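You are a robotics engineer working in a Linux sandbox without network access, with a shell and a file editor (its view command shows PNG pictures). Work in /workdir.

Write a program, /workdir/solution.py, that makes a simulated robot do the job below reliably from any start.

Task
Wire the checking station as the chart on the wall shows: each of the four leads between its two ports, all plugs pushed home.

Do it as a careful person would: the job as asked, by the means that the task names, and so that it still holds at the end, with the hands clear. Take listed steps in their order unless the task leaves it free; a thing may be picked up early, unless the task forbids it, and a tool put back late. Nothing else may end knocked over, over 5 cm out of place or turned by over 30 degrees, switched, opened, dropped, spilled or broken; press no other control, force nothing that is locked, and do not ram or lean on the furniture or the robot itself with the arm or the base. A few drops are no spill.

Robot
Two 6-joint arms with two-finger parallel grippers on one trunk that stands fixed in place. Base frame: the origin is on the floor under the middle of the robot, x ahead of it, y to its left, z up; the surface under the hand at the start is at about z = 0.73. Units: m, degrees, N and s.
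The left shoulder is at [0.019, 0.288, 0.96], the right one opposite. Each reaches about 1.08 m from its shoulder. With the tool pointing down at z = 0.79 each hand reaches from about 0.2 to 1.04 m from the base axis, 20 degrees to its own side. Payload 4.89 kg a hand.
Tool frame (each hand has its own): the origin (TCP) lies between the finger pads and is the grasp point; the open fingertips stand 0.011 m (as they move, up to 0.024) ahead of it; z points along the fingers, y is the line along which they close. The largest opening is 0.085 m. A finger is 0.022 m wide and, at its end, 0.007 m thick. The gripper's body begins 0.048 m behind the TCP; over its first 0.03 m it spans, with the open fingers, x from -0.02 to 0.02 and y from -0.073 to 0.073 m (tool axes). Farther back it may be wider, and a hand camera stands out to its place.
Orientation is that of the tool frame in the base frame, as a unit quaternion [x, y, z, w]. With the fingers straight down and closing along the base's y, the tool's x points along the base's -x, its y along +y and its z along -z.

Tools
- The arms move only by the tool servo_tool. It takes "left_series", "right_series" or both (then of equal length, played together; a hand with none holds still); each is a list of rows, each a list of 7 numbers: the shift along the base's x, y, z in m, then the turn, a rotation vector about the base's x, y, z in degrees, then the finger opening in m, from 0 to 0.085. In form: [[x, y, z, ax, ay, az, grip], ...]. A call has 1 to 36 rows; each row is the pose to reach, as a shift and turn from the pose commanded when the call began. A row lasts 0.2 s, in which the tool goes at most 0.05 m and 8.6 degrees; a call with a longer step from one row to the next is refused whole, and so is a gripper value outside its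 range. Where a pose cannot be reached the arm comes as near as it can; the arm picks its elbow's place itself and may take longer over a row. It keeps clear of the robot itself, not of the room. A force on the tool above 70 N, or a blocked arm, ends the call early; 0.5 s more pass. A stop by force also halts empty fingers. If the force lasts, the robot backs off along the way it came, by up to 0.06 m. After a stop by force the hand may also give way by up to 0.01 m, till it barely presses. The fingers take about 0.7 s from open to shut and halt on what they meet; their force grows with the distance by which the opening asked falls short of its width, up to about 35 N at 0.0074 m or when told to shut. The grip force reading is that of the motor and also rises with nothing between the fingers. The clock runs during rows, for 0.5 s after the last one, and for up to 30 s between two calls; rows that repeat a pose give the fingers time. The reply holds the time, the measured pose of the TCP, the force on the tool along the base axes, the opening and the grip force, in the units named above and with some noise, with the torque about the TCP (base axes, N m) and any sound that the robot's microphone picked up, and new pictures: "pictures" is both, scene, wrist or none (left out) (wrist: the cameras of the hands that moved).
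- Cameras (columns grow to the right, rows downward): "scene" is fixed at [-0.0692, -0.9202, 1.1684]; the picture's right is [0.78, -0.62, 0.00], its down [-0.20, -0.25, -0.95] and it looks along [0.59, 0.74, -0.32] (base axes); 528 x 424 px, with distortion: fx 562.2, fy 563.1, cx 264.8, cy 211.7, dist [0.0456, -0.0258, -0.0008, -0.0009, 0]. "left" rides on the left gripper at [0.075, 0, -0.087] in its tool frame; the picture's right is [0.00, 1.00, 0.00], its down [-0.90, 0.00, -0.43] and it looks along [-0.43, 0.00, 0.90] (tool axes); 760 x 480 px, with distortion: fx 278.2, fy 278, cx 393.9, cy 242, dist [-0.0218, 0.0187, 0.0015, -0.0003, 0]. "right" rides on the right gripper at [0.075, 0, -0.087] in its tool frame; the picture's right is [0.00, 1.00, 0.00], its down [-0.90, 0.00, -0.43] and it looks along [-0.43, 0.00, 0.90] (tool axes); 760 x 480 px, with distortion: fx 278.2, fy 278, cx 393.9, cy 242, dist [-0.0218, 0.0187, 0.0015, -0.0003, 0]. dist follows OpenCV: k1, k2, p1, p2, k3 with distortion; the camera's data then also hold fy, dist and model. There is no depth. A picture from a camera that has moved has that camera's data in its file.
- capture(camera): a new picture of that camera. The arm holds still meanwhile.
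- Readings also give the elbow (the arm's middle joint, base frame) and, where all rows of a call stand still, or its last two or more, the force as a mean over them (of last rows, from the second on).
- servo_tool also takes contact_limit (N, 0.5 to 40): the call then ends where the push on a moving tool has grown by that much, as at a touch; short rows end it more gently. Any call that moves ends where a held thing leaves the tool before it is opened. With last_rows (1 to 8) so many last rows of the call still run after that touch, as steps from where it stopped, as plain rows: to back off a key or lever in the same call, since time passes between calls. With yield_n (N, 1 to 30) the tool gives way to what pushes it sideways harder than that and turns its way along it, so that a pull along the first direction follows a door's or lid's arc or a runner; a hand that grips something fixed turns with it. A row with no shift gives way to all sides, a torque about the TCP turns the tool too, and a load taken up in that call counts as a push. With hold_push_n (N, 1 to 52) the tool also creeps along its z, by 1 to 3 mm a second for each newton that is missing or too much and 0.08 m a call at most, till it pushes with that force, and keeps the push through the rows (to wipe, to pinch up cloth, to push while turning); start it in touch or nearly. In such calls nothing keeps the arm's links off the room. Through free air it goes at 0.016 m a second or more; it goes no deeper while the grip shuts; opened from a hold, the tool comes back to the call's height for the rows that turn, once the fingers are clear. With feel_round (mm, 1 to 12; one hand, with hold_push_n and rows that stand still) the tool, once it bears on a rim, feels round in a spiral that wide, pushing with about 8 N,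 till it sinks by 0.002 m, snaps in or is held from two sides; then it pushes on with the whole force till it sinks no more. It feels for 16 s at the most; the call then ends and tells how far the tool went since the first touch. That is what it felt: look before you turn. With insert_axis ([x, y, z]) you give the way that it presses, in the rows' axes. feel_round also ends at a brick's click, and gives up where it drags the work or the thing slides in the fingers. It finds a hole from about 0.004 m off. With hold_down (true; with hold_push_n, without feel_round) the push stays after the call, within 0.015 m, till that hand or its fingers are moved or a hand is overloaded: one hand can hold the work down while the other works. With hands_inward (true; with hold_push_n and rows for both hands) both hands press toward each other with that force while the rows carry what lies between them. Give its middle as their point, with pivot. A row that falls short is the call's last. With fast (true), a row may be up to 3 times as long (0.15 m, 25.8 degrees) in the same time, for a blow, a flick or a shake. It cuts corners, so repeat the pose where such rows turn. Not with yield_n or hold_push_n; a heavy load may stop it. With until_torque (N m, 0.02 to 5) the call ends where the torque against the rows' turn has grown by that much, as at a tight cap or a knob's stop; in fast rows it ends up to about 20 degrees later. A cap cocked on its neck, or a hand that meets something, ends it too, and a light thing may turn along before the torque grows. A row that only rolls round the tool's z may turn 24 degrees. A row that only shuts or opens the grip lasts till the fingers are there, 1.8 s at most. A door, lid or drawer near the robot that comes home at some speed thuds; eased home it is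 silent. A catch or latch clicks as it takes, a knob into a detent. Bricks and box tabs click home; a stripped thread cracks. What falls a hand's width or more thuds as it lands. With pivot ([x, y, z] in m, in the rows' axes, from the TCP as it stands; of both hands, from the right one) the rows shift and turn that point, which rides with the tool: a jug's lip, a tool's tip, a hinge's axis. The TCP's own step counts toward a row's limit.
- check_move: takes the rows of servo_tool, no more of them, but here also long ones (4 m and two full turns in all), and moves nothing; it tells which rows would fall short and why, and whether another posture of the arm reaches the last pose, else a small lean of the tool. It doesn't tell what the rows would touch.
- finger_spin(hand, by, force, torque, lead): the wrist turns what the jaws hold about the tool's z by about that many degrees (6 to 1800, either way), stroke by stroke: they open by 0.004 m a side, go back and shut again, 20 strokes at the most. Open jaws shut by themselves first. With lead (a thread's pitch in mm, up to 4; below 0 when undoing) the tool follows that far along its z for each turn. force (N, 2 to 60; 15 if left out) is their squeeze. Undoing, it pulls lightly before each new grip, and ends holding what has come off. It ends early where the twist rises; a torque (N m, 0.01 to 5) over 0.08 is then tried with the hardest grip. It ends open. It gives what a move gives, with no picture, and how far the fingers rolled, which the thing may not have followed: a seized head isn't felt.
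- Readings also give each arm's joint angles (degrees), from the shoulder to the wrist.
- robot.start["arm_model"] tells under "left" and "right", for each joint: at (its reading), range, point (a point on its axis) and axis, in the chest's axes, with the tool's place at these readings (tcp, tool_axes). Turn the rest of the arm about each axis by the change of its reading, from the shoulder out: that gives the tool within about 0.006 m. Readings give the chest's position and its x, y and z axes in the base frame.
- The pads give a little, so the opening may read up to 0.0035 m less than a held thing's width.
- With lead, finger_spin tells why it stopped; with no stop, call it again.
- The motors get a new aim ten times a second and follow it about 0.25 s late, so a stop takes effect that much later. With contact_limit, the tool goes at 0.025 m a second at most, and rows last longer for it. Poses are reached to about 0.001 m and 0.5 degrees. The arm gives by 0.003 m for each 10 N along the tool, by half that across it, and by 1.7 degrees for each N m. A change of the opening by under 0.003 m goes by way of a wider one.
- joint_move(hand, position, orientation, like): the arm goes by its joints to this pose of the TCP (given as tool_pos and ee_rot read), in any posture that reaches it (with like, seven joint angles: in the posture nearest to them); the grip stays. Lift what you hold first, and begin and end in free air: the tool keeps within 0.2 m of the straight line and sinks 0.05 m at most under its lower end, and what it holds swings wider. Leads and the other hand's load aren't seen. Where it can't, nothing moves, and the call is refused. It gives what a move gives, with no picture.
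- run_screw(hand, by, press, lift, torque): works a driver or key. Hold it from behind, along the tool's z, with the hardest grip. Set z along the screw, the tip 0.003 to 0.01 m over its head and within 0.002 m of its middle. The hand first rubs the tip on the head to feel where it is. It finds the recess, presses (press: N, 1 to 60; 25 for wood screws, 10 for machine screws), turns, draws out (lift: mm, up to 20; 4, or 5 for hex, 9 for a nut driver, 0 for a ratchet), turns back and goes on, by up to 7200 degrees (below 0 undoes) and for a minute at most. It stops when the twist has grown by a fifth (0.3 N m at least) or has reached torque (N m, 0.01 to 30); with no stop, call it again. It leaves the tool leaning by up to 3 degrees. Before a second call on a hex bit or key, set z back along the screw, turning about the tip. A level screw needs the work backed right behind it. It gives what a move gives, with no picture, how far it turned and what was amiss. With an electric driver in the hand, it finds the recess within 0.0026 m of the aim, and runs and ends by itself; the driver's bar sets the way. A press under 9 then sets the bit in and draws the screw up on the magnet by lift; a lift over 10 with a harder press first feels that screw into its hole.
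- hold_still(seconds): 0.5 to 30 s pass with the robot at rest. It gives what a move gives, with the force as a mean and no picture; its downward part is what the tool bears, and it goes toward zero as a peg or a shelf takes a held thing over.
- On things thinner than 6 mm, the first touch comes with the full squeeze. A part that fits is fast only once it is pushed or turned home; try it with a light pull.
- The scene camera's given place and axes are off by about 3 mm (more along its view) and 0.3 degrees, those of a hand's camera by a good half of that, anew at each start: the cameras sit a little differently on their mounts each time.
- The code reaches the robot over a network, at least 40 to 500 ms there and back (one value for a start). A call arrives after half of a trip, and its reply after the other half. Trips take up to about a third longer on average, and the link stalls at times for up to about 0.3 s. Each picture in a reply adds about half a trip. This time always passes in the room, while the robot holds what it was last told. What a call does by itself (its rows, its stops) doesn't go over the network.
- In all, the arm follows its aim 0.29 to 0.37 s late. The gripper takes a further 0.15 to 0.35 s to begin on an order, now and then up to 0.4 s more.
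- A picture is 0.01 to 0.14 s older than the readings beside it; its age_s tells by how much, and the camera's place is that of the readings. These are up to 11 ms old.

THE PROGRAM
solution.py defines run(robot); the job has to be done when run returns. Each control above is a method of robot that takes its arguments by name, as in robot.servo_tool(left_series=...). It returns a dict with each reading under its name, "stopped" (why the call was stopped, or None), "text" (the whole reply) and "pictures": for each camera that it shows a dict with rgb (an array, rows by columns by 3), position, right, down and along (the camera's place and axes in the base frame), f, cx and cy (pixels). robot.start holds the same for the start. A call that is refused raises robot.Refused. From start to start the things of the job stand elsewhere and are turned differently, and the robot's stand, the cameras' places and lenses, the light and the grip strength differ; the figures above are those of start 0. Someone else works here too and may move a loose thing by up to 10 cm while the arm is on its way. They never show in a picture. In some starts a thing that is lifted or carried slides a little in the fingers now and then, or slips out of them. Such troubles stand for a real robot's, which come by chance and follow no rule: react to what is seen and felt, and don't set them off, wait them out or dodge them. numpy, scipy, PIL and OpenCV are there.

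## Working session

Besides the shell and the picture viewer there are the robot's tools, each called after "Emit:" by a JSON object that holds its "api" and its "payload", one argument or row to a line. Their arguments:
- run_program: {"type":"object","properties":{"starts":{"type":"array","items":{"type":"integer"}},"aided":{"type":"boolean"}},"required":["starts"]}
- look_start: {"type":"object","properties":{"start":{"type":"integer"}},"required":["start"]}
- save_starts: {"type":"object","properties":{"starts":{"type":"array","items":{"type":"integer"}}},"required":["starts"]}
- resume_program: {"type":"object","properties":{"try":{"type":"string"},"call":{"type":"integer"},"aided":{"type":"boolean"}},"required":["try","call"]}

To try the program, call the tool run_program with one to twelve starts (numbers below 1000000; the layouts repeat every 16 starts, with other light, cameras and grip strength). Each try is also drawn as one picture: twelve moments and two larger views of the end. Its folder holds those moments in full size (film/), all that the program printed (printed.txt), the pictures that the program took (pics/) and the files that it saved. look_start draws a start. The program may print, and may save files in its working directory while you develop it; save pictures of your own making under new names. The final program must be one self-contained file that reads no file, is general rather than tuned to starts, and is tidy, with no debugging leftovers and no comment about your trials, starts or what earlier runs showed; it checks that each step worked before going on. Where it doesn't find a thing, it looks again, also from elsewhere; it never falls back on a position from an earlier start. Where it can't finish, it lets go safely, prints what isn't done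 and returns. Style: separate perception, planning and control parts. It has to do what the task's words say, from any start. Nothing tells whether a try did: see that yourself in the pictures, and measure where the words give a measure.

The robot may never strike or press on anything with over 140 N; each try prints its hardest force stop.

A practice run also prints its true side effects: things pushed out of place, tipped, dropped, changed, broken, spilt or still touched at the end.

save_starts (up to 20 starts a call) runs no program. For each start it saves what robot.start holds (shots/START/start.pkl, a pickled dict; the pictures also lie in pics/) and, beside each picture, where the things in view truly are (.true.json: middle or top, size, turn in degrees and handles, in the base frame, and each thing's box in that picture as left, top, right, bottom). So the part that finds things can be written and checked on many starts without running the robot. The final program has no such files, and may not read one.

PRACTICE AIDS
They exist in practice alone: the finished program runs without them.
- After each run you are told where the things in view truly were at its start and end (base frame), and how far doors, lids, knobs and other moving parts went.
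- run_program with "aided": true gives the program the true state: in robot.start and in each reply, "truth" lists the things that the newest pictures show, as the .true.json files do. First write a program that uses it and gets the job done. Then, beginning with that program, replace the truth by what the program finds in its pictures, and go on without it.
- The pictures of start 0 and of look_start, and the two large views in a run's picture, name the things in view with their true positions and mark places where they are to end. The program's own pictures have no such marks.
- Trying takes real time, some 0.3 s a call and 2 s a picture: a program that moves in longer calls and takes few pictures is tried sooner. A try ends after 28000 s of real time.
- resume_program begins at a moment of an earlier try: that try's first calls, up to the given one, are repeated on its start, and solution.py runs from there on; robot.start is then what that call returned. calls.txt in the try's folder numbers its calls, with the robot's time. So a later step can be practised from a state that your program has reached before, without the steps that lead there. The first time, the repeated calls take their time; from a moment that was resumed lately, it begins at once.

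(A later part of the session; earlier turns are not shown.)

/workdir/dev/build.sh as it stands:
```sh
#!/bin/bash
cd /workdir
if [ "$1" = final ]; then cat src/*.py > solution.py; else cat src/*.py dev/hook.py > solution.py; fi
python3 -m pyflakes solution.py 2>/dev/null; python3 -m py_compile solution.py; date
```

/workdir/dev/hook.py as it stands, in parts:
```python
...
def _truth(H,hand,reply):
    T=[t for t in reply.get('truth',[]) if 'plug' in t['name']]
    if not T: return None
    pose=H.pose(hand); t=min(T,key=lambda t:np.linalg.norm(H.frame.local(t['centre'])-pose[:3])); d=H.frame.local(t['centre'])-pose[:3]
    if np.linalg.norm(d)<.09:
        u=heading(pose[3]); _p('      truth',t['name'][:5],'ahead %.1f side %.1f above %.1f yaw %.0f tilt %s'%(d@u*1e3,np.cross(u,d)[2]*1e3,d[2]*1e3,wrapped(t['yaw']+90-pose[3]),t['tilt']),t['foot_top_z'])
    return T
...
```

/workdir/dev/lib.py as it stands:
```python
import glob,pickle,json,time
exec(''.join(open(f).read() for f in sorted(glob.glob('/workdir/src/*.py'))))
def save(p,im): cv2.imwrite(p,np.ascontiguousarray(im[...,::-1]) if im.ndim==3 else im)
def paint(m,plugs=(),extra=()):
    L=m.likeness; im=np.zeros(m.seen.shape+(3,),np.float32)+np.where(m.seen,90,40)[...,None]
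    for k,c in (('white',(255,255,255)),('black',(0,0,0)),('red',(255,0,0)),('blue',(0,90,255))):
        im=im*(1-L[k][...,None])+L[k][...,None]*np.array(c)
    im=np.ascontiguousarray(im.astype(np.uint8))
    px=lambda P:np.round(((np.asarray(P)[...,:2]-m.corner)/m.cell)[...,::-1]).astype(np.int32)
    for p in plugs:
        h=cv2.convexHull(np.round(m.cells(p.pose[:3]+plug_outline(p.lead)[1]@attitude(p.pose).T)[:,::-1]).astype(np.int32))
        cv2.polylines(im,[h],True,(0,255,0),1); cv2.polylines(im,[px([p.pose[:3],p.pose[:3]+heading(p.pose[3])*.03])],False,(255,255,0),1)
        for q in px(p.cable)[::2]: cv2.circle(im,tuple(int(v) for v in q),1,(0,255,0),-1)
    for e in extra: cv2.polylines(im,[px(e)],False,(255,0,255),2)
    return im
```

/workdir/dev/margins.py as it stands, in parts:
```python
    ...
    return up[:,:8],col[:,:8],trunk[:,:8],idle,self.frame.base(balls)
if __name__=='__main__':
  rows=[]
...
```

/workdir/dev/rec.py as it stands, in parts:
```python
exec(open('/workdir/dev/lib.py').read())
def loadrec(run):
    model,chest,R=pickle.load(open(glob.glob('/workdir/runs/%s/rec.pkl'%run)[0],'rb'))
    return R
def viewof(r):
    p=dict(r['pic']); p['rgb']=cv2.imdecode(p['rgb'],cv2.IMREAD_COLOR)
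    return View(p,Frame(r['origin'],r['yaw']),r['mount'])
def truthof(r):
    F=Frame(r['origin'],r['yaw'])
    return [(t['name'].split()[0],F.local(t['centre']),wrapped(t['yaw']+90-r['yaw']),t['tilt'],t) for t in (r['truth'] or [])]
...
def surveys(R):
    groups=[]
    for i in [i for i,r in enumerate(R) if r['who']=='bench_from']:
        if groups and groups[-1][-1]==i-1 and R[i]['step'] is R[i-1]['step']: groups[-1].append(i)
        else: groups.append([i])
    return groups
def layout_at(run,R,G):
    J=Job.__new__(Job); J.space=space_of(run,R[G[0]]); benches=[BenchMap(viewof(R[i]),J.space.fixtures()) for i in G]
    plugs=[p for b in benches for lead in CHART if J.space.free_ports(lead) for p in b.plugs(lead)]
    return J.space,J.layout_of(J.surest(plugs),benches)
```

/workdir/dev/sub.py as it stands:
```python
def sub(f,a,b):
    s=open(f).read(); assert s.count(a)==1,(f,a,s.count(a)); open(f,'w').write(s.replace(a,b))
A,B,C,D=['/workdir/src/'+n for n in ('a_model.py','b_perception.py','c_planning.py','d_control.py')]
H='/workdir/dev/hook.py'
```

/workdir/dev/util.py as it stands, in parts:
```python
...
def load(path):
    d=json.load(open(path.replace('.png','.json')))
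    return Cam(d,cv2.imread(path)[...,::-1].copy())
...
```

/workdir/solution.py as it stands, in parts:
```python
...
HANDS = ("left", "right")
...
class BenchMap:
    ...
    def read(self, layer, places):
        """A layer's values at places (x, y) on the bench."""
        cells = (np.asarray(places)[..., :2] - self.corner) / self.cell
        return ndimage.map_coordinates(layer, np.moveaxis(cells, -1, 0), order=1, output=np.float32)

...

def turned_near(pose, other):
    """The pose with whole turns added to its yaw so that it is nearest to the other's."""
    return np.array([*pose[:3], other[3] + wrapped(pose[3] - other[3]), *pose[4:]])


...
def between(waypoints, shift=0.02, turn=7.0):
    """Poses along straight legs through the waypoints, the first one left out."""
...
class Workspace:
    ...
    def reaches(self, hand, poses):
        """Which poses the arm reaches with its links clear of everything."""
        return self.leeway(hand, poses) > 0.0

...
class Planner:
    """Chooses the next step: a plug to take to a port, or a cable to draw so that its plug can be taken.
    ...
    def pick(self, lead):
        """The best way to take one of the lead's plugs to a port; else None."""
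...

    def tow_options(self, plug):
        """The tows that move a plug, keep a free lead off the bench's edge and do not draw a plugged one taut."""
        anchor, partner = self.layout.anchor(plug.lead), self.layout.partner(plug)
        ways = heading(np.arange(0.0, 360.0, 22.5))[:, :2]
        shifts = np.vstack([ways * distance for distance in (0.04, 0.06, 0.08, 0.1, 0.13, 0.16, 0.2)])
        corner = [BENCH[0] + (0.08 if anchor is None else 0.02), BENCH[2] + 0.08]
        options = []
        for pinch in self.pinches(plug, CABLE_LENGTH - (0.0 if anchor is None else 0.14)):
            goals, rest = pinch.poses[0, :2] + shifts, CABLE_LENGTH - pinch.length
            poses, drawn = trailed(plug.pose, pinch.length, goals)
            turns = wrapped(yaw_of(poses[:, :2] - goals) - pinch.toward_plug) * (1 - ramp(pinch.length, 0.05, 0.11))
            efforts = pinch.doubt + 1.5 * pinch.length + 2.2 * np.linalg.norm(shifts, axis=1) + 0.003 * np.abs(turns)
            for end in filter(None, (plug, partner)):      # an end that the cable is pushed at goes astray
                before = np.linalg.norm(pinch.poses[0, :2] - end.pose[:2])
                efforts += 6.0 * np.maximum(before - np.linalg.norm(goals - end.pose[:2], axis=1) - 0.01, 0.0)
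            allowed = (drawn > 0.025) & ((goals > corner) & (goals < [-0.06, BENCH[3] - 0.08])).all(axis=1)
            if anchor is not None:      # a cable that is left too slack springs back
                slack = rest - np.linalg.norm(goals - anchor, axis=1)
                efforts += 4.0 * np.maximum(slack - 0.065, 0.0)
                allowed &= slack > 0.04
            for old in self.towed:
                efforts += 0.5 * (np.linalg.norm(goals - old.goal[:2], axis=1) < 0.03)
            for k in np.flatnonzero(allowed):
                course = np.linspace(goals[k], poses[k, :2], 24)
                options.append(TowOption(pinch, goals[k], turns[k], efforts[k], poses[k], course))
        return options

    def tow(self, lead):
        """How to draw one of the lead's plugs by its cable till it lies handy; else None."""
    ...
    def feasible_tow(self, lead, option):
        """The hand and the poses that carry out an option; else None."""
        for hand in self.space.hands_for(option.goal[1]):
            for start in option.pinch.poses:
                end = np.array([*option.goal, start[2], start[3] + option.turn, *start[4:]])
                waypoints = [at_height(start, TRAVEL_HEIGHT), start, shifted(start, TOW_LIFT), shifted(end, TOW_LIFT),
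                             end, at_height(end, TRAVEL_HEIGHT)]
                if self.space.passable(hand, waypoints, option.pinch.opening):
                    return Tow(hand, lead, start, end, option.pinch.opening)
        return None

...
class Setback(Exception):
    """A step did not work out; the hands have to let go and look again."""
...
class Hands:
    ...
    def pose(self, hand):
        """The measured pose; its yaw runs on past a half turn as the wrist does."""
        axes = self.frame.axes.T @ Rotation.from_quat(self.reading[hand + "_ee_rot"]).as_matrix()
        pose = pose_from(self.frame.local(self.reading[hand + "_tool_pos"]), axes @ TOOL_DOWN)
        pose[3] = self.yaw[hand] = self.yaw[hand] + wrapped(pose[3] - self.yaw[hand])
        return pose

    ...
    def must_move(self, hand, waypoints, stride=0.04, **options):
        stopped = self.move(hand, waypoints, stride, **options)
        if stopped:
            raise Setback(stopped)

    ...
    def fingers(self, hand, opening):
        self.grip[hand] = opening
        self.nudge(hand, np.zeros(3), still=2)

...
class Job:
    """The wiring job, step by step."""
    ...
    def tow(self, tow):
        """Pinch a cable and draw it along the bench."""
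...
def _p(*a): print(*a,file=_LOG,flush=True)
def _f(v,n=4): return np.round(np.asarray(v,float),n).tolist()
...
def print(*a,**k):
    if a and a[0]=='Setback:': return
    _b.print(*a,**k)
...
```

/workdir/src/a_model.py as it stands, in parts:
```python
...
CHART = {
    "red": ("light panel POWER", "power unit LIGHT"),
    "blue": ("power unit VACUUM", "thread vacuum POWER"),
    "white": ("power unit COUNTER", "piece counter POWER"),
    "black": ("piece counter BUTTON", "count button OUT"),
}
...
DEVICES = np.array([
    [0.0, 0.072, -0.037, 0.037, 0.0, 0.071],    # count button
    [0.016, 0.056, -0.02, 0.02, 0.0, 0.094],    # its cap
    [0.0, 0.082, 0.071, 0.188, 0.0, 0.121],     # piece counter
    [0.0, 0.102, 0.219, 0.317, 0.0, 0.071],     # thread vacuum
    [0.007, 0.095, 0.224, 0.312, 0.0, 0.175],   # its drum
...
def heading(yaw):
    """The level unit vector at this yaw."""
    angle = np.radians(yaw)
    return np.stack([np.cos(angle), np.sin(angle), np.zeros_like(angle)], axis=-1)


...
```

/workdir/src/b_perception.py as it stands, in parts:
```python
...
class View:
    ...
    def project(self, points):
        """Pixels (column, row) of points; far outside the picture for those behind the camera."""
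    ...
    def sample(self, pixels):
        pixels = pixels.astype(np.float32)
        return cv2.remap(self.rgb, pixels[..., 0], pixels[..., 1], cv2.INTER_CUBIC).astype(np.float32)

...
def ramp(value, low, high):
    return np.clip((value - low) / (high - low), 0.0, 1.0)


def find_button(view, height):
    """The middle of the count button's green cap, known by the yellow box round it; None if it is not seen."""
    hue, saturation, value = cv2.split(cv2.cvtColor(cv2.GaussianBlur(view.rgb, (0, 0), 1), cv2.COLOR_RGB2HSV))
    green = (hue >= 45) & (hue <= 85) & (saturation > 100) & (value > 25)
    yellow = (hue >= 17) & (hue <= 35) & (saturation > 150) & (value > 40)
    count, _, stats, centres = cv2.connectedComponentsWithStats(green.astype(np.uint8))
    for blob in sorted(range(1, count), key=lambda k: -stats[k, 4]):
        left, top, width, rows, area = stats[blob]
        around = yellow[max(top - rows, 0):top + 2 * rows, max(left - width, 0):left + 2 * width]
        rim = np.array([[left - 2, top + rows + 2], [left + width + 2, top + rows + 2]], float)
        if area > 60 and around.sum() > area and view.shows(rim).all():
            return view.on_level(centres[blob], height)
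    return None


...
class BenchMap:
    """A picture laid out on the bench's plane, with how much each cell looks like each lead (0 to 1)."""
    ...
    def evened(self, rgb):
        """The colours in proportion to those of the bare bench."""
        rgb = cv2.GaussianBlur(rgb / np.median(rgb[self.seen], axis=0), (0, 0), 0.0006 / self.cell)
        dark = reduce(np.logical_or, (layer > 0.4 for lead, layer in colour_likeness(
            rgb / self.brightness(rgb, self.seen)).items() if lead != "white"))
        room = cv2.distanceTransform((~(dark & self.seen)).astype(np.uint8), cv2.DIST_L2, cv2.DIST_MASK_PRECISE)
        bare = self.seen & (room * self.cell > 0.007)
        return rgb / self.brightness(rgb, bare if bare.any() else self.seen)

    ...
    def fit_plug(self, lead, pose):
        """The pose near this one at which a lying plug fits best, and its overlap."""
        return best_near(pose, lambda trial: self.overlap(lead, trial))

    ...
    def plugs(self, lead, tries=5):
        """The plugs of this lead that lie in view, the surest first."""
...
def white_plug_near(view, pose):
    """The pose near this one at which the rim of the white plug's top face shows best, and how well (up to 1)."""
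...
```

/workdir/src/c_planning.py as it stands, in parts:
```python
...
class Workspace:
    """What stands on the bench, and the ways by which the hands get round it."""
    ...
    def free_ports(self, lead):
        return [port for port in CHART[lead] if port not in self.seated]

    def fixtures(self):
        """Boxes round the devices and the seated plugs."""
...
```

```bash
cd /workdir; export OMP_NUM_THREADS=1; cat > /tmp/e.py <<'E'
exec(open('/workdir/dev/sub.py').read())
sub(C,'''            for k in np.flatnonzero(allowed):
''','''            for k in np.flatnonzero(allowed & self.within_reach(pinch, goals, turns)):
''')
sub(C,'''    def tow_options(self, plug):''','''    def within_reach(self, pinch, goals, turns):
        """For each goal, whether an arm reaches both it and the pinch."""
        reached = np.zeros(len(goals), bool)
        for hand, start in product(HANDS, pinch.poses):
            if self.space.reaches(hand, start[None])[0]:
                reached |= self.space.reaches(hand, np.array([moved_to(start, *end) for end in zip(goals, turns)]))
        return reached

    def tow_options(self, plug):''')
sub(C,'''                end = np.array([*option.goal, start[2], start[3] + option.turn, *start[4:]])
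''','''                end = moved_to(start, option.goal, option.turn)
''')
sub(C,'''def turned_near(pose, other):''','''def moved_to(pose, spot, turn):
    return np.array([*spot, pose[2], pose[3] + turn, *pose[4:]])


def turned_near(pose, other):''')
E
python3 /tmp/e.py
cat > /tmp/q.py <<'E'
exec(open('/workdir/dev/rec.py').read())
np.set_printoptions(suppress=True,precision=3,linewidth=200)
for run,g in (('026_start177',1),('026_start177',17),('026_start182',4),('026_start182',11)):
    R=loadrec(run); G=surveys(R)[g]; space,L=layout_at(run,R,G); P=Planner(space); P.layout=L
    t=time.time(); st=P.pick('white') or P.tow('white'); print(type(st).__name__,st and (st.hand,st.grasp if isinstance(st,Pick) else (st.pinch,st.goal)),round(time.time()-t,1))
E
python3 /tmp/q.py
cat > dev/fault_white.py <<'E'

# ---- drop the white lead till it stands on edge (development only) ----
_order0=Planner.order
Planner.order=lambda s:[l for l in _order0(s) if l=='white']
_insert0=Job.insert
def _insert(s,pick,height):
    if 'rng' not in _S: _S['rng']=np.random.default_rng(int(np.asarray(s.hands.robot.start['pictures']['scene']['rgb'],np.int64).sum())); _S['nf']=0
    rng=_S['rng']; H=s.hands; hand=pick.hand
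    if pick.way and _S['nf']<5 and 'R' not in _S['steps']:
        _S['nf']+=1; way=between([H.pose(hand),*pick.way],.02); ks=np.flatnonzero(way[:,2]>.34); k=rng.choice(ks)+1
        H.must_move(hand,list(way[:k]),.021)
        _p('INJECT drop',_f(H.pose(hand),3)); _S['steps'].append('(d%.0f)'%(H.pose(hand)[2]*100))
        H.fingers(hand,0.03); H.fingers(hand,0.0); raise Setback('INJECTED drop')
    return _insert0(s,pick,height)
Job.insert=_insert
_adv0=Job.advance
Job.advance=lambda s:len(s.space.seated)==2 or _adv0(s)
E
dev/build.sh; cat dev/fault_white.py >> solution.py
```

```text
Tow ('right', (array([  -0.178,    0.031,    0.027, -117.   ,   12.   ,    0.   ]), array([ -0.122,  -0.025,   0.027, -59.277,  12.   ,   0.   ]))) 9.4
Tow ('right', (array([  -0.18 ,    0.081,    0.027, -113.166,   12.   ,    0.   ]), array([ -0.137,   0.123,   0.027, -25.048,  12.   ,   0.   ]))) 9.0
Tow ('right', (array([  -0.266,    0.121,    0.027, -159.666,   12.   ,    0.   ]), array([ -0.066,   0.121,   0.027, -36.943,  12.   ,   0.   ]))) 1.7
Tow ('right', (array([  -0.266,    0.121,    0.027, -159.833,   12.   ,    0.   ]), array([ -0.066,   0.121,   0.027, -41.637,  12.   ,   0.   ]))) 1.7
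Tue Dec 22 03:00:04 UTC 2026
```

Emit:
{"api": "run_program", "payload": {
  "starts": [177,182,4,12,10,14],
  "aided": true
}}

```text
start 177: the program ran to its end; ended at 623 s after 235 calls; force stops 0; side effects: none; picture: runs/029_start177/film.png
truly, at the start (base frame, m): red lead middle [0.44, 0.096, 0.733]; red lead plug middle [0.428, 0.271, 0.736], turned 5.0 degrees; red lead plug middle [0.459, -0.079, 0.736], turned -175.0 degrees; blue lead middle [0.389, 0.201, 0.733]; blue lead plug middle [0.401, 0.377, 0.736], turned -3.0 degrees; blue lead plug middle [0.385, 0.026, 0.736], turned 177.0 degrees; white lead middle [0.354, -0.35, 0.732]; white lead plug middle [0.381, -0.177, 0.735], turned -8.0 degrees; white lead plug middle [0.334, -0.525, 0.735], turned 172.0 degrees; black lead middle [0.464, -0.384, 0.733]; black lead plug middle [0.486, -0.208, 0.736], turned -6.0 degrees; black lead plug middle [0.449, -0.562, 0.736], turned 174.0 degrees
truly, at the end (base frame, m): red lead middle [0.44, 0.096, 0.733]; red lead plug middle [0.428, 0.271, 0.736], turned 5.0 degrees; red lead plug middle [0.459, -0.079, 0.736], turned -175.0 degrees; blue lead middle [0.389, 0.201, 0.733]; blue lead plug middle [0.401, 0.377, 0.736], turned -3.0 degrees; blue lead plug middle [0.385, 0.026, 0.736], turned 177.0 degrees; white lead middle [0.413, -0.158, 0.752]; white lead plug middle [0.49, -0.049, 0.773], turned -90.0 degrees; white lead plug middle [0.49, -0.272, 0.773], turned -90.0 degrees; black lead middle [0.465, -0.384, 0.733]; black lead plug middle [0.494, -0.209, 0.736], turned -9.0 degrees; black lead plug middle [0.449, -0.562, 0.736], turned 174.0 degrees
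All four leads are plugged in and checked.
L(d44)TL(d44)L(d35)TTT?T?L?(d40)L?(d44)T?L?P? 190MB

start 182: the program ran to its end; ended at 2202 s after 773 calls; force stops 0; side effects: none; picture: runs/029_start182/film.png
truly, at the start (base frame, m): red lead middle [0.496, 0.264, 0.733]; red lead plug middle [0.548, 0.432, 0.736], turned -13.0 degrees; red lead plug middle [0.469, 0.09, 0.736], turned 167.0 degrees; blue lead middle [0.349, 0.15, 0.733]; blue lead plug middle [0.363, 0.325, 0.736], turned -3.0 degrees; blue lead plug middle [0.344, -0.026, 0.736], turned 177.0 degrees; white lead middle [0.28, -0.246, 0.732]; white lead plug middle [0.269, -0.071, 0.735], turned 5.0 degrees; white lead plug middle [0.3, -0.421, 0.735], turned -175.0 degrees; black lead middle [0.45, -0.283, 0.733]; black lead plug middle [0.408, -0.11, 0.736], turned 15.0 degrees; black lead plug middle [0.501, -0.454, 0.736], turned -165.0 degrees
truly, at the end (base frame, m): red lead middle [0.496, 0.264, 0.733]; red lead plug middle [0.548, 0.432, 0.736], turned -13.0 degrees; red lead plug middle [0.469, 0.09, 0.736], turned 167.0 degrees; blue lead middle [0.349, 0.15, 0.733]; blue lead plug middle [0.363, 0.325, 0.736], turned -3.0 degrees; blue lead plug middle [0.345, -0.025, 0.736], turned 177.0 degrees; white lead middle [0.381, -0.102, 0.752]; white lead plug middle [0.395, -0.253, 0.739], turned 48.0 degrees; white lead plug middle [0.49, 0.0, 0.772], turned 92.0 degrees; black lead middle [0.45, -0.284, 0.733]; black lead plug middle [0.43, -0.108, 0.736], turned -2.0 degrees; black lead plug middle [0.501, -0.454, 0.736], turned -165.0 degrees
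Not done: no plug in count button OUT, piece counter BUTTON, piece counter POWER, thread vacuum POWER, power unit VACUUM, power unit LIGHT, light panel POWER
L(d44)TL(d44)L(d40)TTL?(d40)L?(d44)L?!L?P?RP?RP?RP?RP?RP?RP?RP?RP?RP?RP?RP?RP?RP?RP?RP?RP?RP?RP?RP?RP?RP?RP?RP?RP?RP?RP?RP?RP?RP?RP?RP?RP?RP?RP?R 256MB

start 4: the program ran to its end; ended at 332 s after 102 calls; force stops 0; side effects: none; picture: runs/029_start4/film.png
truly, at the start (base frame, m): red lead middle [0.637, 0.32, 0.733]; red lead plug middle [0.678, 0.492, 0.736], turned -15.0 degrees; red lead plug middle [0.61, 0.146, 0.736], turned 169.0 degrees; blue lead middle [0.447, 0.126, 0.733]; blue lead plug middle [0.461, 0.301, 0.736], turned -3.0 degrees; blue lead plug middle [0.441, -0.05, 0.736], turned 177.0 degrees; white lead middle [0.554, -0.21, 0.732]; white lead plug middle [0.562, -0.035, 0.735], turned -1.0 degrees; white lead plug middle [0.553, -0.386, 0.735], turned 179.0 degrees; black lead middle [0.622, -0.287, 0.733]; black lead plug middle [0.593, -0.112, 0.736], turned 11.0 degrees; black lead plug middle [0.659, -0.462, 0.736], turned -169.0 degrees
truly, at the end (base frame, m): red lead middle [0.637, 0.32, 0.733]; red lead plug middle [0.678, 0.492, 0.736], turned -15.0 degrees; red lead plug middle [0.61, 0.146, 0.736], turned 169.0 degrees; blue lead middle [0.446, 0.126, 0.733]; blue lead plug middle [0.461, 0.301, 0.736], turned -3.0 degrees; blue lead plug middle [0.433, -0.049, 0.736], turned 172.0 degrees; white lead middle [0.569, -0.064, 0.755]; white lead plug middle [0.64, -0.172, 0.772], turned -90.0 degrees; white lead plug middle [0.64, 0.051, 0.772], turned -90.0 degrees; black lead middle [0.62, -0.291, 0.733]; black lead plug middle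 [0.602, -0.116, 0.736], turned 3.0 degrees; black lead plug middle [0.659, -0.462, 0.736], turned -169.0 degrees
All four leads are plugged in and checked.
L(d38)LRLP 178MB

start 12: the program ran to its end; ended at 558 s after 196 calls; force stops 0; side effects: none; picture: runs/029_start12/film.png
truly, at the start (base frame, m): red lead middle [0.61, 0.129, 0.733]; red lead plug middle [0.652, 0.3, 0.736], turned -10.0 degrees; red lead plug middle [0.567, -0.043, 0.736], turned 165.0 degrees; blue lead middle [0.554, 0.156, 0.734]; blue lead plug middle [0.504, 0.324, 0.736], turned 15.0 degrees; blue lead plug middle [0.62, -0.005, 0.737], turned -161.0 degrees; white lead middle [0.548, -0.37, 0.732]; white lead plug middle [0.508, -0.199, 0.735], turned 15.0 degrees; white lead plug middle [0.596, -0.539, 0.735], turned -166.0 degrees; black lead middle [0.609, -0.345, 0.733]; black lead plug middle [0.591, -0.168, 0.736], turned 7.0 degrees; black lead plug middle [0.635, -0.521, 0.736], turned -173.0 degrees
truly, at the end (base frame, m): red lead middle [0.61, 0.129, 0.733]; red lead plug middle [0.652, 0.3, 0.736], turned -10.0 degrees; red lead plug middle [0.567, -0.043, 0.736], turned 165.0 degrees; blue lead middle [0.554, 0.156, 0.734]; blue lead plug middle [0.504, 0.324, 0.736], turned 15.0 degrees; blue lead plug middle [0.62, -0.005, 0.737], turned -161.0 degrees; white lead middle [0.57, -0.156, 0.748]; white lead plug middle [0.641, -0.272, 0.772], turned -90.0 degrees; white lead plug middle [0.64, -0.049, 0.772], turned -90.0 degrees; black lead middle [0.611, -0.347, 0.733]; black lead plug middle [0.614, -0.17, 0.736], turned -5.0 degrees; black lead plug middle [0.635, -0.521, 0.736], turned -173.0 degrees
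All four leads are plugged in and checked.
L(d44)L(d35)LRLTTN?hP 224MB

start 10: the program ran to its end; ended at 300 s after 119 calls; force stops 0; side effects: white lead a on the floor; white lead b on the floor; picture: runs/029_start10/film.png
truly, at the start (base frame, m): red lead middle [0.372, 0.195, 0.735]; red lead plug middle [0.421, 0.363, 0.736], turned -15.0 degrees; red lead plug middle [0.335, 0.023, 0.737], turned 167.0 degrees; blue lead middle [0.366, 0.126, 0.734]; blue lead plug middle [0.314, 0.294, 0.736], turned 17.0 degrees; blue lead plug middle [0.428, -0.038, 0.736], turned -160.0 degrees; white lead middle [0.304, -0.288, 0.732]; white lead plug middle [0.328, -0.114, 0.735], turned -7.0 degrees; white lead plug middle [0.288, -0.463, 0.735], turned 173.0 degrees; black lead middle [0.475, -0.296, 0.733]; black lead plug middle [0.458, -0.119, 0.736], turned 7.0 degrees; black lead plug middle [0.5, -0.472, 0.736], turned -173.0 degrees
truly, at the end (base frame, m): red lead middle [0.372, 0.195, 0.735]; red lead plug middle [0.421, 0.363, 0.736], turned -15.0 degrees; red lead plug middle [0.335, 0.023, 0.737], turned 167.0 degrees; blue lead middle [0.366, 0.126, 0.734]; blue lead plug middle [0.314, 0.294, 0.736], turned 17.0 degrees; blue lead plug middle [0.428, -0.038, 0.736], turned -160.0 degrees; black lead middle [0.475, -0.296, 0.733]; black lead plug middle [0.458, -0.119, 0.736], turned 7.0 degrees; black lead plug middle [0.5, -0.472, 0.736], turned -173.0 degrees
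Not done: no plug in count button OUT, piece counter BUTTON, piece counter POWER, thread vacuum POWER, power unit COUNTER, power unit VACUUM, power unit LIGHT, light panel POWER
L(d36)TTL(d38)NNN 222MB

start 14: the program ran to its end; ended at 401 s after 155 calls; force stops 0; side effects: none; picture: runs/029_start14/film.png
truly, at the start (base frame, m): red lead middle [0.573, 0.271, 0.733]; red lead plug middle [0.564, 0.447, 0.736], turned 4.0 degrees; red lead plug middle [0.59, 0.096, 0.736], turned -176.0 degrees; blue lead middle [0.401, 0.148, 0.733]; blue lead plug middle [0.389, 0.324, 0.736], turned 6.0 degrees; blue lead plug middle [0.422, -0.026, 0.736], turned -175.0 degrees; white lead middle [0.423, -0.157, 0.732]; white lead plug middle [0.383, 0.014, 0.735], turned 15.0 degrees; white lead plug middle [0.471, -0.326, 0.735], turned -166.0 degrees; black lead middle [0.549, -0.292, 0.733]; black lead plug middle [0.563, -0.115, 0.736], turned -3.0 degrees; black lead plug middle [0.542, -0.47, 0.736], turned 177.0 degrees
truly, at the end (base frame, m): red lead middle [0.573, 0.271, 0.733]; red lead plug middle [0.564, 0.447, 0.736], turned 4.0 degrees; red lead plug middle [0.59, 0.096, 0.736], turned -176.0 degrees; blue lead middle [0.401, 0.148, 0.733]; blue lead plug middle [0.389, 0.324, 0.736], turned 6.0 degrees; blue lead plug middle [0.422, -0.026, 0.736], turned -175.0 degrees; white lead middle [0.26, -0.291, 0.699]; white lead plug middle [0.342, -0.258, 0.735], turned -103.0 degrees; white lead plug middle [0.352, -0.321, 0.737], turned -80.0 degrees; black lead middle [0.554, -0.291, 0.733]; black lead plug middle [0.564, -0.114, 0.736], turned 2.0 degrees; black lead plug middle [0.542, -0.47, 0.736], turned 177.0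 degrees
Not done: no plug in count button OUT, piece counter BUTTON, piece counter POWER, thread vacuum POWER, power unit COUNTER, power unit VACUUM, power unit LIGHT, light panel POWER
L(d44)L(d36)L(d42)L(d36)L(d38)N?N?N? 235MB
```

```bash
cd /workdir; export OMP_NUM_THREADS=1; grep -v '^   #\|truth' runs/029_start182/log.txt | cut -c1-150 | sed 's/\(red\|blue\|black\)([^)]*) \?//g' | sed -n 28,62p; echo; grep -v '^   #\|truth' runs/029_start12/log.txt | sed 's/\(red\|blue\|black\)([^)]*) \?//g' | cut -c1-150 | tail -26;echo;  grep -v '^   #\|truth' runs/029_start14/log.txt | sed 's/\(red\|blue\|black\)([^)]*) \?//g'| cut -c1-150 | tail -9; python3 dev/seq.py 029_start182:6-15 029_start14:4-5 029_start12:2-9 029_start4 029_start10:3-4
```

```text
look_closely (0.1s) white(-0.132,0.244,72 q0.68 n84)
take (0.1s) 0.0274
INJECT drop [-0.164, 0.179, 0.402, 74.68, 25.33, -0.114]
survey (5.5s) white(-0.208,0.154,16 q0.71 n84) white(-0.111,0.218,308 q0.67 n84) black
next_step (0.2s) LICK right white(-0.111,0.218,308 q0.67 n84) -> power unit COUNTER open 0.029 cost 0 [-0.16, 0.18, 75.0] over [] NOT FUSSY
look_closely (0.1s) white(-0.112,0.219,310 q0.67 n84)
take (0.1s) 0.028
INJECT drop [-0.179, 0.177, 0.44, 1.239, 25.068, -0.249]
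survey (7.0s) white(-0.231,0.198,308 q0.77 n84) white(-0.083,0.209,274 q0.67 n84) red(
next_step (0.2s) LICK right white(-0.083,0.209,274 q0.67 n84) -> power unit COUNTER open 0.029 cost 0 [-0.16, 0.18, 75.0] over [] NOT FUSSY
look_closely (0.1s) white(-0.083,0.210,275 q0.67 n84)
take (0.1s) 0.0285
SETBACK in offer stopped in row 4 (right hand): the force on the tool changed by as much as was asked
survey (5.8s) white(-0.169,0.165,339 q0.71 n84) red
next_step (0.2s) LICK left white(-0.169,0.165,339 q0.71 n84) -> power unit COUNTER open 0.029 cost 0 [-0.16, 0.18, 75.0] over [] NOT FUSSY
look_closely (0.1s) white(-0.170,0.166,340 q0.71 n84)
take (0.1s) 0.0284
offer (0.1s) lean 25 HOME
insert (0.1s) done
survey (5.2s) whiteEDGE(-0.205,0.177,293 q0.68 n84) 
next_step (0.1s) PICK right whiteEDGE(-0.205,0.177,293 q0.68 n84) -> piece counter POWER open 0.023 cost 0  over [] NOT FUSSY
look_closely (0.0s) whiteEDGE(-0.205,0.178,288 q0.68 n84)
take (0.1s) 0.027
tip_over (0.0s) done
survey (3.4s) whiteEDGE(-0.113,0.129,315 q0.65 n84) r
next_step (0.1s) PICK right whiteEDGE(-0.113,0.129,315 q0.65 n84) -> piece counter POWER open 0.023 cost 0  over [] NOT FUSSY
look_closely (0.1s) whiteEDGE(-0.113,0.129,321 q0.65 n84)
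take (0.1s) 0.0274
tip_over (0.0s) done
survey (3.6s) whiteEDGE(-0.116,0.125,314 q0.64 n84) b
next_step (0.1s) PICK right whiteEDGE(-0.116,0.125,314 q0.64 n84) -> piece counter POWER open 0.023 cost 0  over [] NOT FUSSY
look_closely (0.0s) whiteEDGE(-0.116,0.125,319 q0.64 n84)
take (0.1s) 0.0291
tip_over (0.0s) done
survey (3.6s) whiteEDGE(-0.112,0.126,314 q0.66 n84) r

next_step (0.2s) LICK right whiteEDGE(-0.162,0.065,12 q0.62 n84) -> piece counter POWER open 0.023 cost 0 [-0.16, 0.36, -75.0] over []
look_closely (0.1s) whiteEDGE(-0.163,0.065,13 q0.62 n84)
take (0.1s) 0.0283
tip_over (0.1s) done
survey (13.8s) white(-0.123,0.122,325 q0.63 n28) white(-0.238,0.344,138 q0.00 n59)
next_step (0.2s) LICK right white(-0.123,0.122,325 q0.63 n28) -> piece counter POWER open 0.029 cost 0 [-0.16, 0.36, -75.0] over []
look_closely (0.1s) white(-0.124,0.123,325 q0.63 n28)
take (0.1s) 0.0285
offer (0.1s) lean 25 HOME
insert (0.1s) done
survey (13.9s) white(-0.149,0.381,119 q0.00 n84)
next_step (0.7s) T right white [-0.129, 0.346, -59.795, 0.0] -> [-0.152, 0.401, -24.289]
tow (0.1s) done
survey (12.0s) white(-0.196,0.429,133 q0.00 n84)
next_step (1.1s) T right white [-0.168, 0.399, -50.787, 0.0] -> [-0.14, 0.371, -46.049]
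tow (0.0s) done
survey (10.1s) white(0.178,0.620,304 q1.00 n4)
next_step (0.1s) NONE NOT FUSSY
inspect (0.1s) doubt {'piece counter POWER': 0.2}
press_home (0.0s) went 0.0015
survey (7.4s) white(-0.182,0.410,150 q0.52 n84)
next_step (0.1s) PICK right white(-0.182,0.410,150 q0.52 n84) -> power unit COUNTER open 0.029 cost 0  over []
look_closely (0.0s) white(-0.183,0.411,152 q0.52 n84)
take (0.1s) 0.0279
offer (0.1s) lean 25 HOME
insert (0.1s) done

survey (10.3s) white(-0.253,0.009,14 q0.75 n5)
next_step (0.5s) NONE NOT FUSSY
inspect (0.0s) doubt {}
survey (11.7s) white(-0.253,0.008,14 q0.75 n6)
next_step (0.4s) NONE NOT FUSSY
inspect (0.0s) doubt {}
survey (9.1s) white(-0.253,0.009,12 q0.75 n6)
next_step (0.4s) NONE NOT FUSSY
inspect (0.0s) doubt {}
```

View /tmp/a.png

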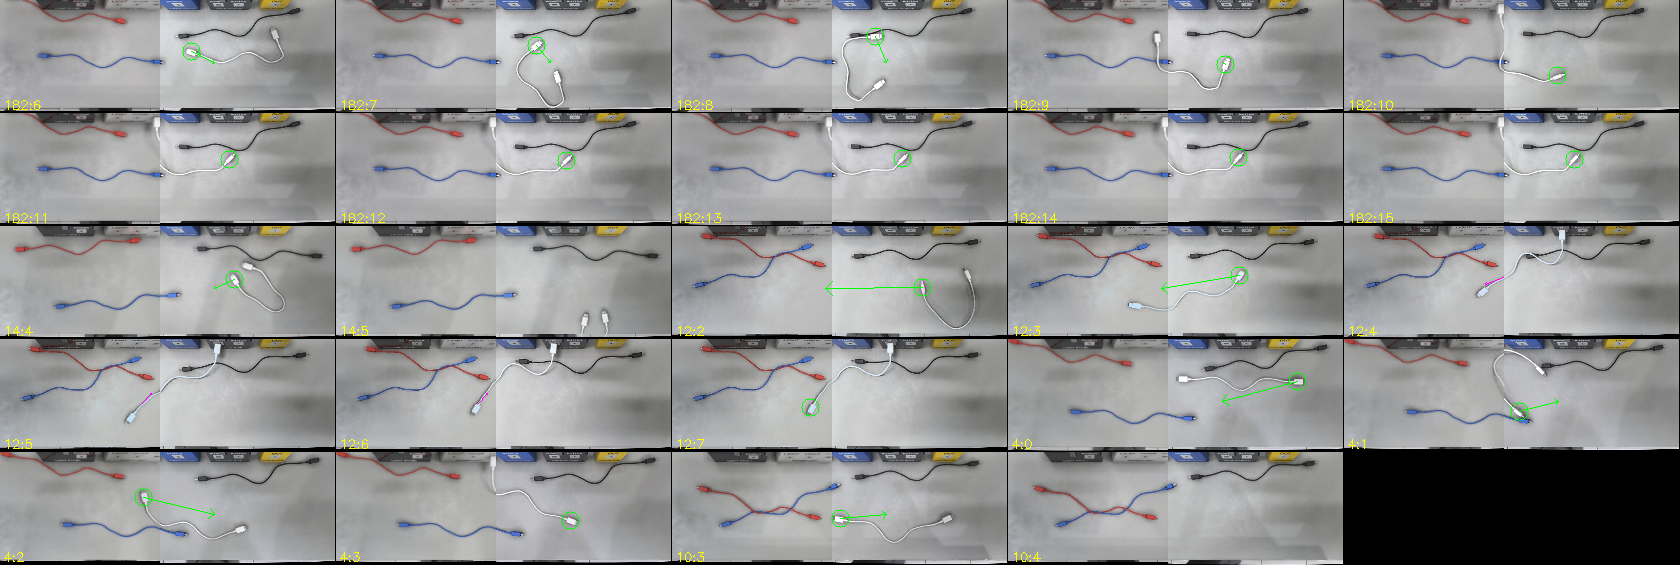

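```bash
cd /workdir; export OMP_NUM_THREADS=1; cat > /tmp/q.py <<'E'
exec(open('/workdir/dev/rec.py').read())
np.set_printoptions(suppress=True,precision=2,linewidth=200)
R=loadrec('029_start12'); S=surveys(R); ims=[]
for g in (4,5,6):
    for i in S[g][:3]:
        r=R[i]; v=viewof(r); T=[(p,yaw) for n,p,yaw,tilt,t in truthof(r) if n=='white' and p[2]<.02]
        if not T: continue
        p,yaw=T[0]; b=BenchMap(v,DEVICES)
        px=lambda q:v.sample(v.project(np.array(q,float))[None,None])[0,0]
        q=b.fit_plug('white',np.array([*p[:2],.0055,yaw,0,0]))
        print(g,i,r['hand'],p,'plug',px(p+[0,0,.005]),'bench',px(p+heading(yaw+90)*.03),'median',np.median(v.rgb[:240].reshape(-1,3),axis=0),'like',b.read(b.likeness['white'],p[None,:2]),round(q[1],2),round(white_plug_near(v,q[0])[1],2))
        if g==5: ims.append(v.rgb[:330])
save('/tmp/a.png',np.hstack(ims[:2]))
E
python3 /tmp/q.py
```

```text
4 25 right [-0.17  0.41  0.  ] plug [255. 254. 255.] bench [248. 235. 215.] median [198. 185. 170.] like [0.08] -0.41 0.65
4 26 left [-0.17  0.41  0.  ] plug [255. 240. 227.] bench [231. 200. 172.] median [201. 175. 153.] like [0.65] 0.05 0.8
4 27 right [-0.17  0.41  0.  ] plug [255. 255. 255.] bench [253. 239. 218.] median [207. 193. 177.] like [0.47] -0.15 0.82
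5 30 right [-0.21  0.44  0.01] plug [254. 254. 255.] bench [252. 240. 220.] median [198. 184. 170.] like [0.] -0.41 0.57
5 31 left [-0.21  0.44  0.01] plug [255. 255. 246.] bench [249. 217. 186.] median [218. 190. 166.] like [0.14] -0.38 0.82
5 32 right [-0.21  0.44  0.01] plug [254. 255. 254.] bench [232. 219. 199.] median [192. 180. 165.] like [0.62] 0.09 0.87
6 35 right [-0.18  0.41  0.01] plug [254. 253. 253.] bench [230. 217. 199.] median [182. 170. 157.] like [0.53] -0.04 0.7
6 36 left [-0.18  0.41  0.01] plug [254. 243. 229.] bench [233. 202. 174.] median [204. 177. 154.] like [0.59] 0.01 0.84
6 37 right [-0.18  0.41  0.01] plug [255. 255. 255.] bench [252. 238. 219.] median [206. 192. 176.] like [0.29] -0.29 0.83
```

View /tmp/a.png

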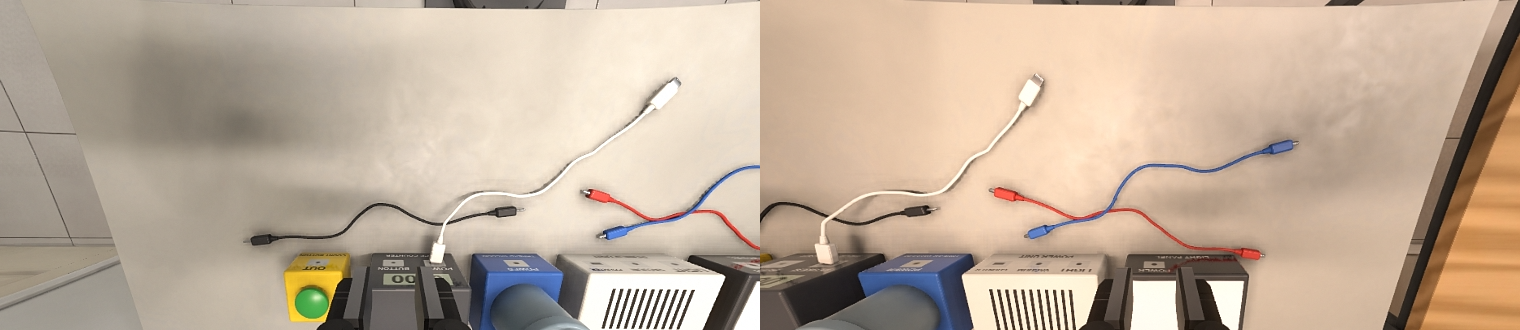

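```bash
cd /workdir; export OMP_NUM_THREADS=1; cat > dev/detect.py <<'E'
# dev/detect.py srcdir out [leads]: detection on all recorded surveys with truth
import sys,glob,pickle,time
from multiprocessing import Pool
src=sys.argv[1]
exec(open('/workdir/dev/rec.py').read().replace("exec(open('/workdir/dev/lib.py').read())","exec(open('/workdir/dev/lib.py').read().replace('/workdir/src',src))"))
LEADS=sys.argv[3:] or list(CHART)
def one(run):
    out=[]; last={}
    try: R=loadrec(run)
    except Exception: return out
    for i,r in enumerate(R):
        if r['who']!='bench_from' or not r['truth']: continue
        T=[(n,p,t) for n,p,yaw,tilt,t in truthof(r) if n in LEADS and 0<p[2]<.012 and abs(p[1]-r['pose'][1])<.3 and -.28<p[0]<-.025]
        key=tuple(sorted((n,round(p[0],2),round(p[1],2)) for n,p,t in T))
        if not T or last.get(r['hand'])==key: continue
        last[r['hand']]=key
        sp=Workspace(None,r['ports']); sp.seated=set(r['seated']); v=viewof(r); b=BenchMap(v,sp.fixtures())
        ALL=[(n,p) for n,p,yaw,tilt,t in truthof(r)]
        for lead in LEADS:
            if not sp.free_ports(lead): continue
            P=b.plugs(lead)
            for n,p,t in T:
                if n!=lead or b.read(b.seen.astype(np.float32),p[None,:2])[0]<.9: continue
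                m=[q for q in P if np.linalg.norm(q.pose[:2]-p[:2])<.007]
                raw=v.sample(v.project(p+np.array([[[.03,0,0],[-.03,0,0],[0,.03,0],[0,-.03,0],[.02,.02,0],[-.02,-.02,0],[.02,-.02,0],[-.02,.02,0]]]))).reshape(-1,3)
                out.append((run,i,lead,'T',m[0].quality if m else 0,bool(m and m[0].pose[5]),t['foot_top_z'][1],np.median(raw,axis=0),len(m[0].cable) if m else 0,p))
            for q in P:
                if not any(n==lead and np.linalg.norm(q.pose[:2]-p[:2])<.02 for n,p in ALL): out.append((run,i,lead,'F',q.quality,bool(q.pose[5]),0,None,len(q.cable),q.pose))
    return out
if __name__=='__main__':
    runs=[d.split('/')[-2] for d in sorted(glob.glob('/workdir/runs/*/rec.pkl'))]
    res=sum(Pool(2).map(one,runs,1),[]); pickle.dump(res,open(sys.argv[2],'wb'))
    for lead in LEADS:
        q=np.array([r[4] for r in res if r[2]==lead and r[3]=='T']); F=[r for r in res if r[2]==lead and r[3]=='F']
        print(lead,len(q),'missed',(q==0).sum(),'q',np.round(np.percentile(q[q>0],[1,5,25,50]),2),'false',len(F),'edge',sum(r[5] for r in res if r[2]==lead and r[3]=='T' and r[6]<.746),sum(r[5] for r in F))
E
cp -r src /tmp/src_v53
cat > /tmp/e.py <<'E'
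exec(open('/workdir/dev/sub.py').read())
sub(B,'''def find_button(view, height):''','''def in_proportion(rgb, background):
    """Colours in proportion to the background's. An overexposed channel is taken to be as bright as the brightest."""
    ratios = rgb / background
    brightest = reduce(np.maximum, np.moveaxis(ratios, -1, 0))[..., None]
    return ratios + ramp(rgb, 240.0, 252.0) * (1.04 * brightest - ratios)


def find_button(view, height):''')
sub(B,'''cv2.GaussianBlur(rgb / np.median(rgb[self.seen], axis=0), (0, 0)''','''cv2.GaussianBlur(in_proportion(rgb, np.median(rgb[self.seen], axis=0)), (0, 0)''')
E
python3 /tmp/e.py; (time python3 dev/detect.py /tmp/src_v53 /tmp/d0.pkl white; python3 dev/detect.py /workdir/src /tmp/d1.pkl white) 2>&1 | tail -8
```

```text
white 654 missed 49 q [0.45 0.58 0.64 0.69] false 5 edge 0 0

real	2m22.736s
user	4m7.310s
sys	0m18.942s
white 654 missed 22 q [0.44 0.55 0.65 0.69] false 5 edge 0 0
```

```bash
cd /workdir; export OMP_NUM_THREADS=1; cat > dev/missed.py <<'E'
import sys
exec(open('/workdir/dev/rec.py').read())
res=pickle.load(open(sys.argv[1],'rb')); lim=float(sys.argv[2]); ims=[]
for r in res:
    if r[3]=='F' or r[4]<lim:
        R=loadrec(r[0]); v=viewof(R[r[1]]); p=r[9]
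        c=.0008; x,y=np.meshgrid(np.arange(.06,-.06,-c)[:150]+p[0],np.arange(.06,-.06,-c)[:150]+p[1],indexing='ij')
        im=v.sample(v.project(np.stack([x,y,x*0+.008],-1))).clip(0,255).astype(np.uint8).copy()
        cv2.putText(im,'%s:%d %s'%(r[0].replace('_start','/'),r[1],r[3]),(1,10),0,.36,(255,0,255),1); cv2.putText(im,'%.2f %s'%(r[4],'' if r[7] is None else r[7].astype(int)),(1,146),0,.36,(255,0,255),1); ims.append(im)
ims=ims[:44]
while len(ims)%11: ims.append(ims[0]*0)
save('/tmp/a.png',np.vstack([np.hstack(ims[k:k+11]) for k in range(0,len(ims),11)]))
E
python3 dev/missed.py /tmp/d1.pkl .45
```

```text
(no output)
```

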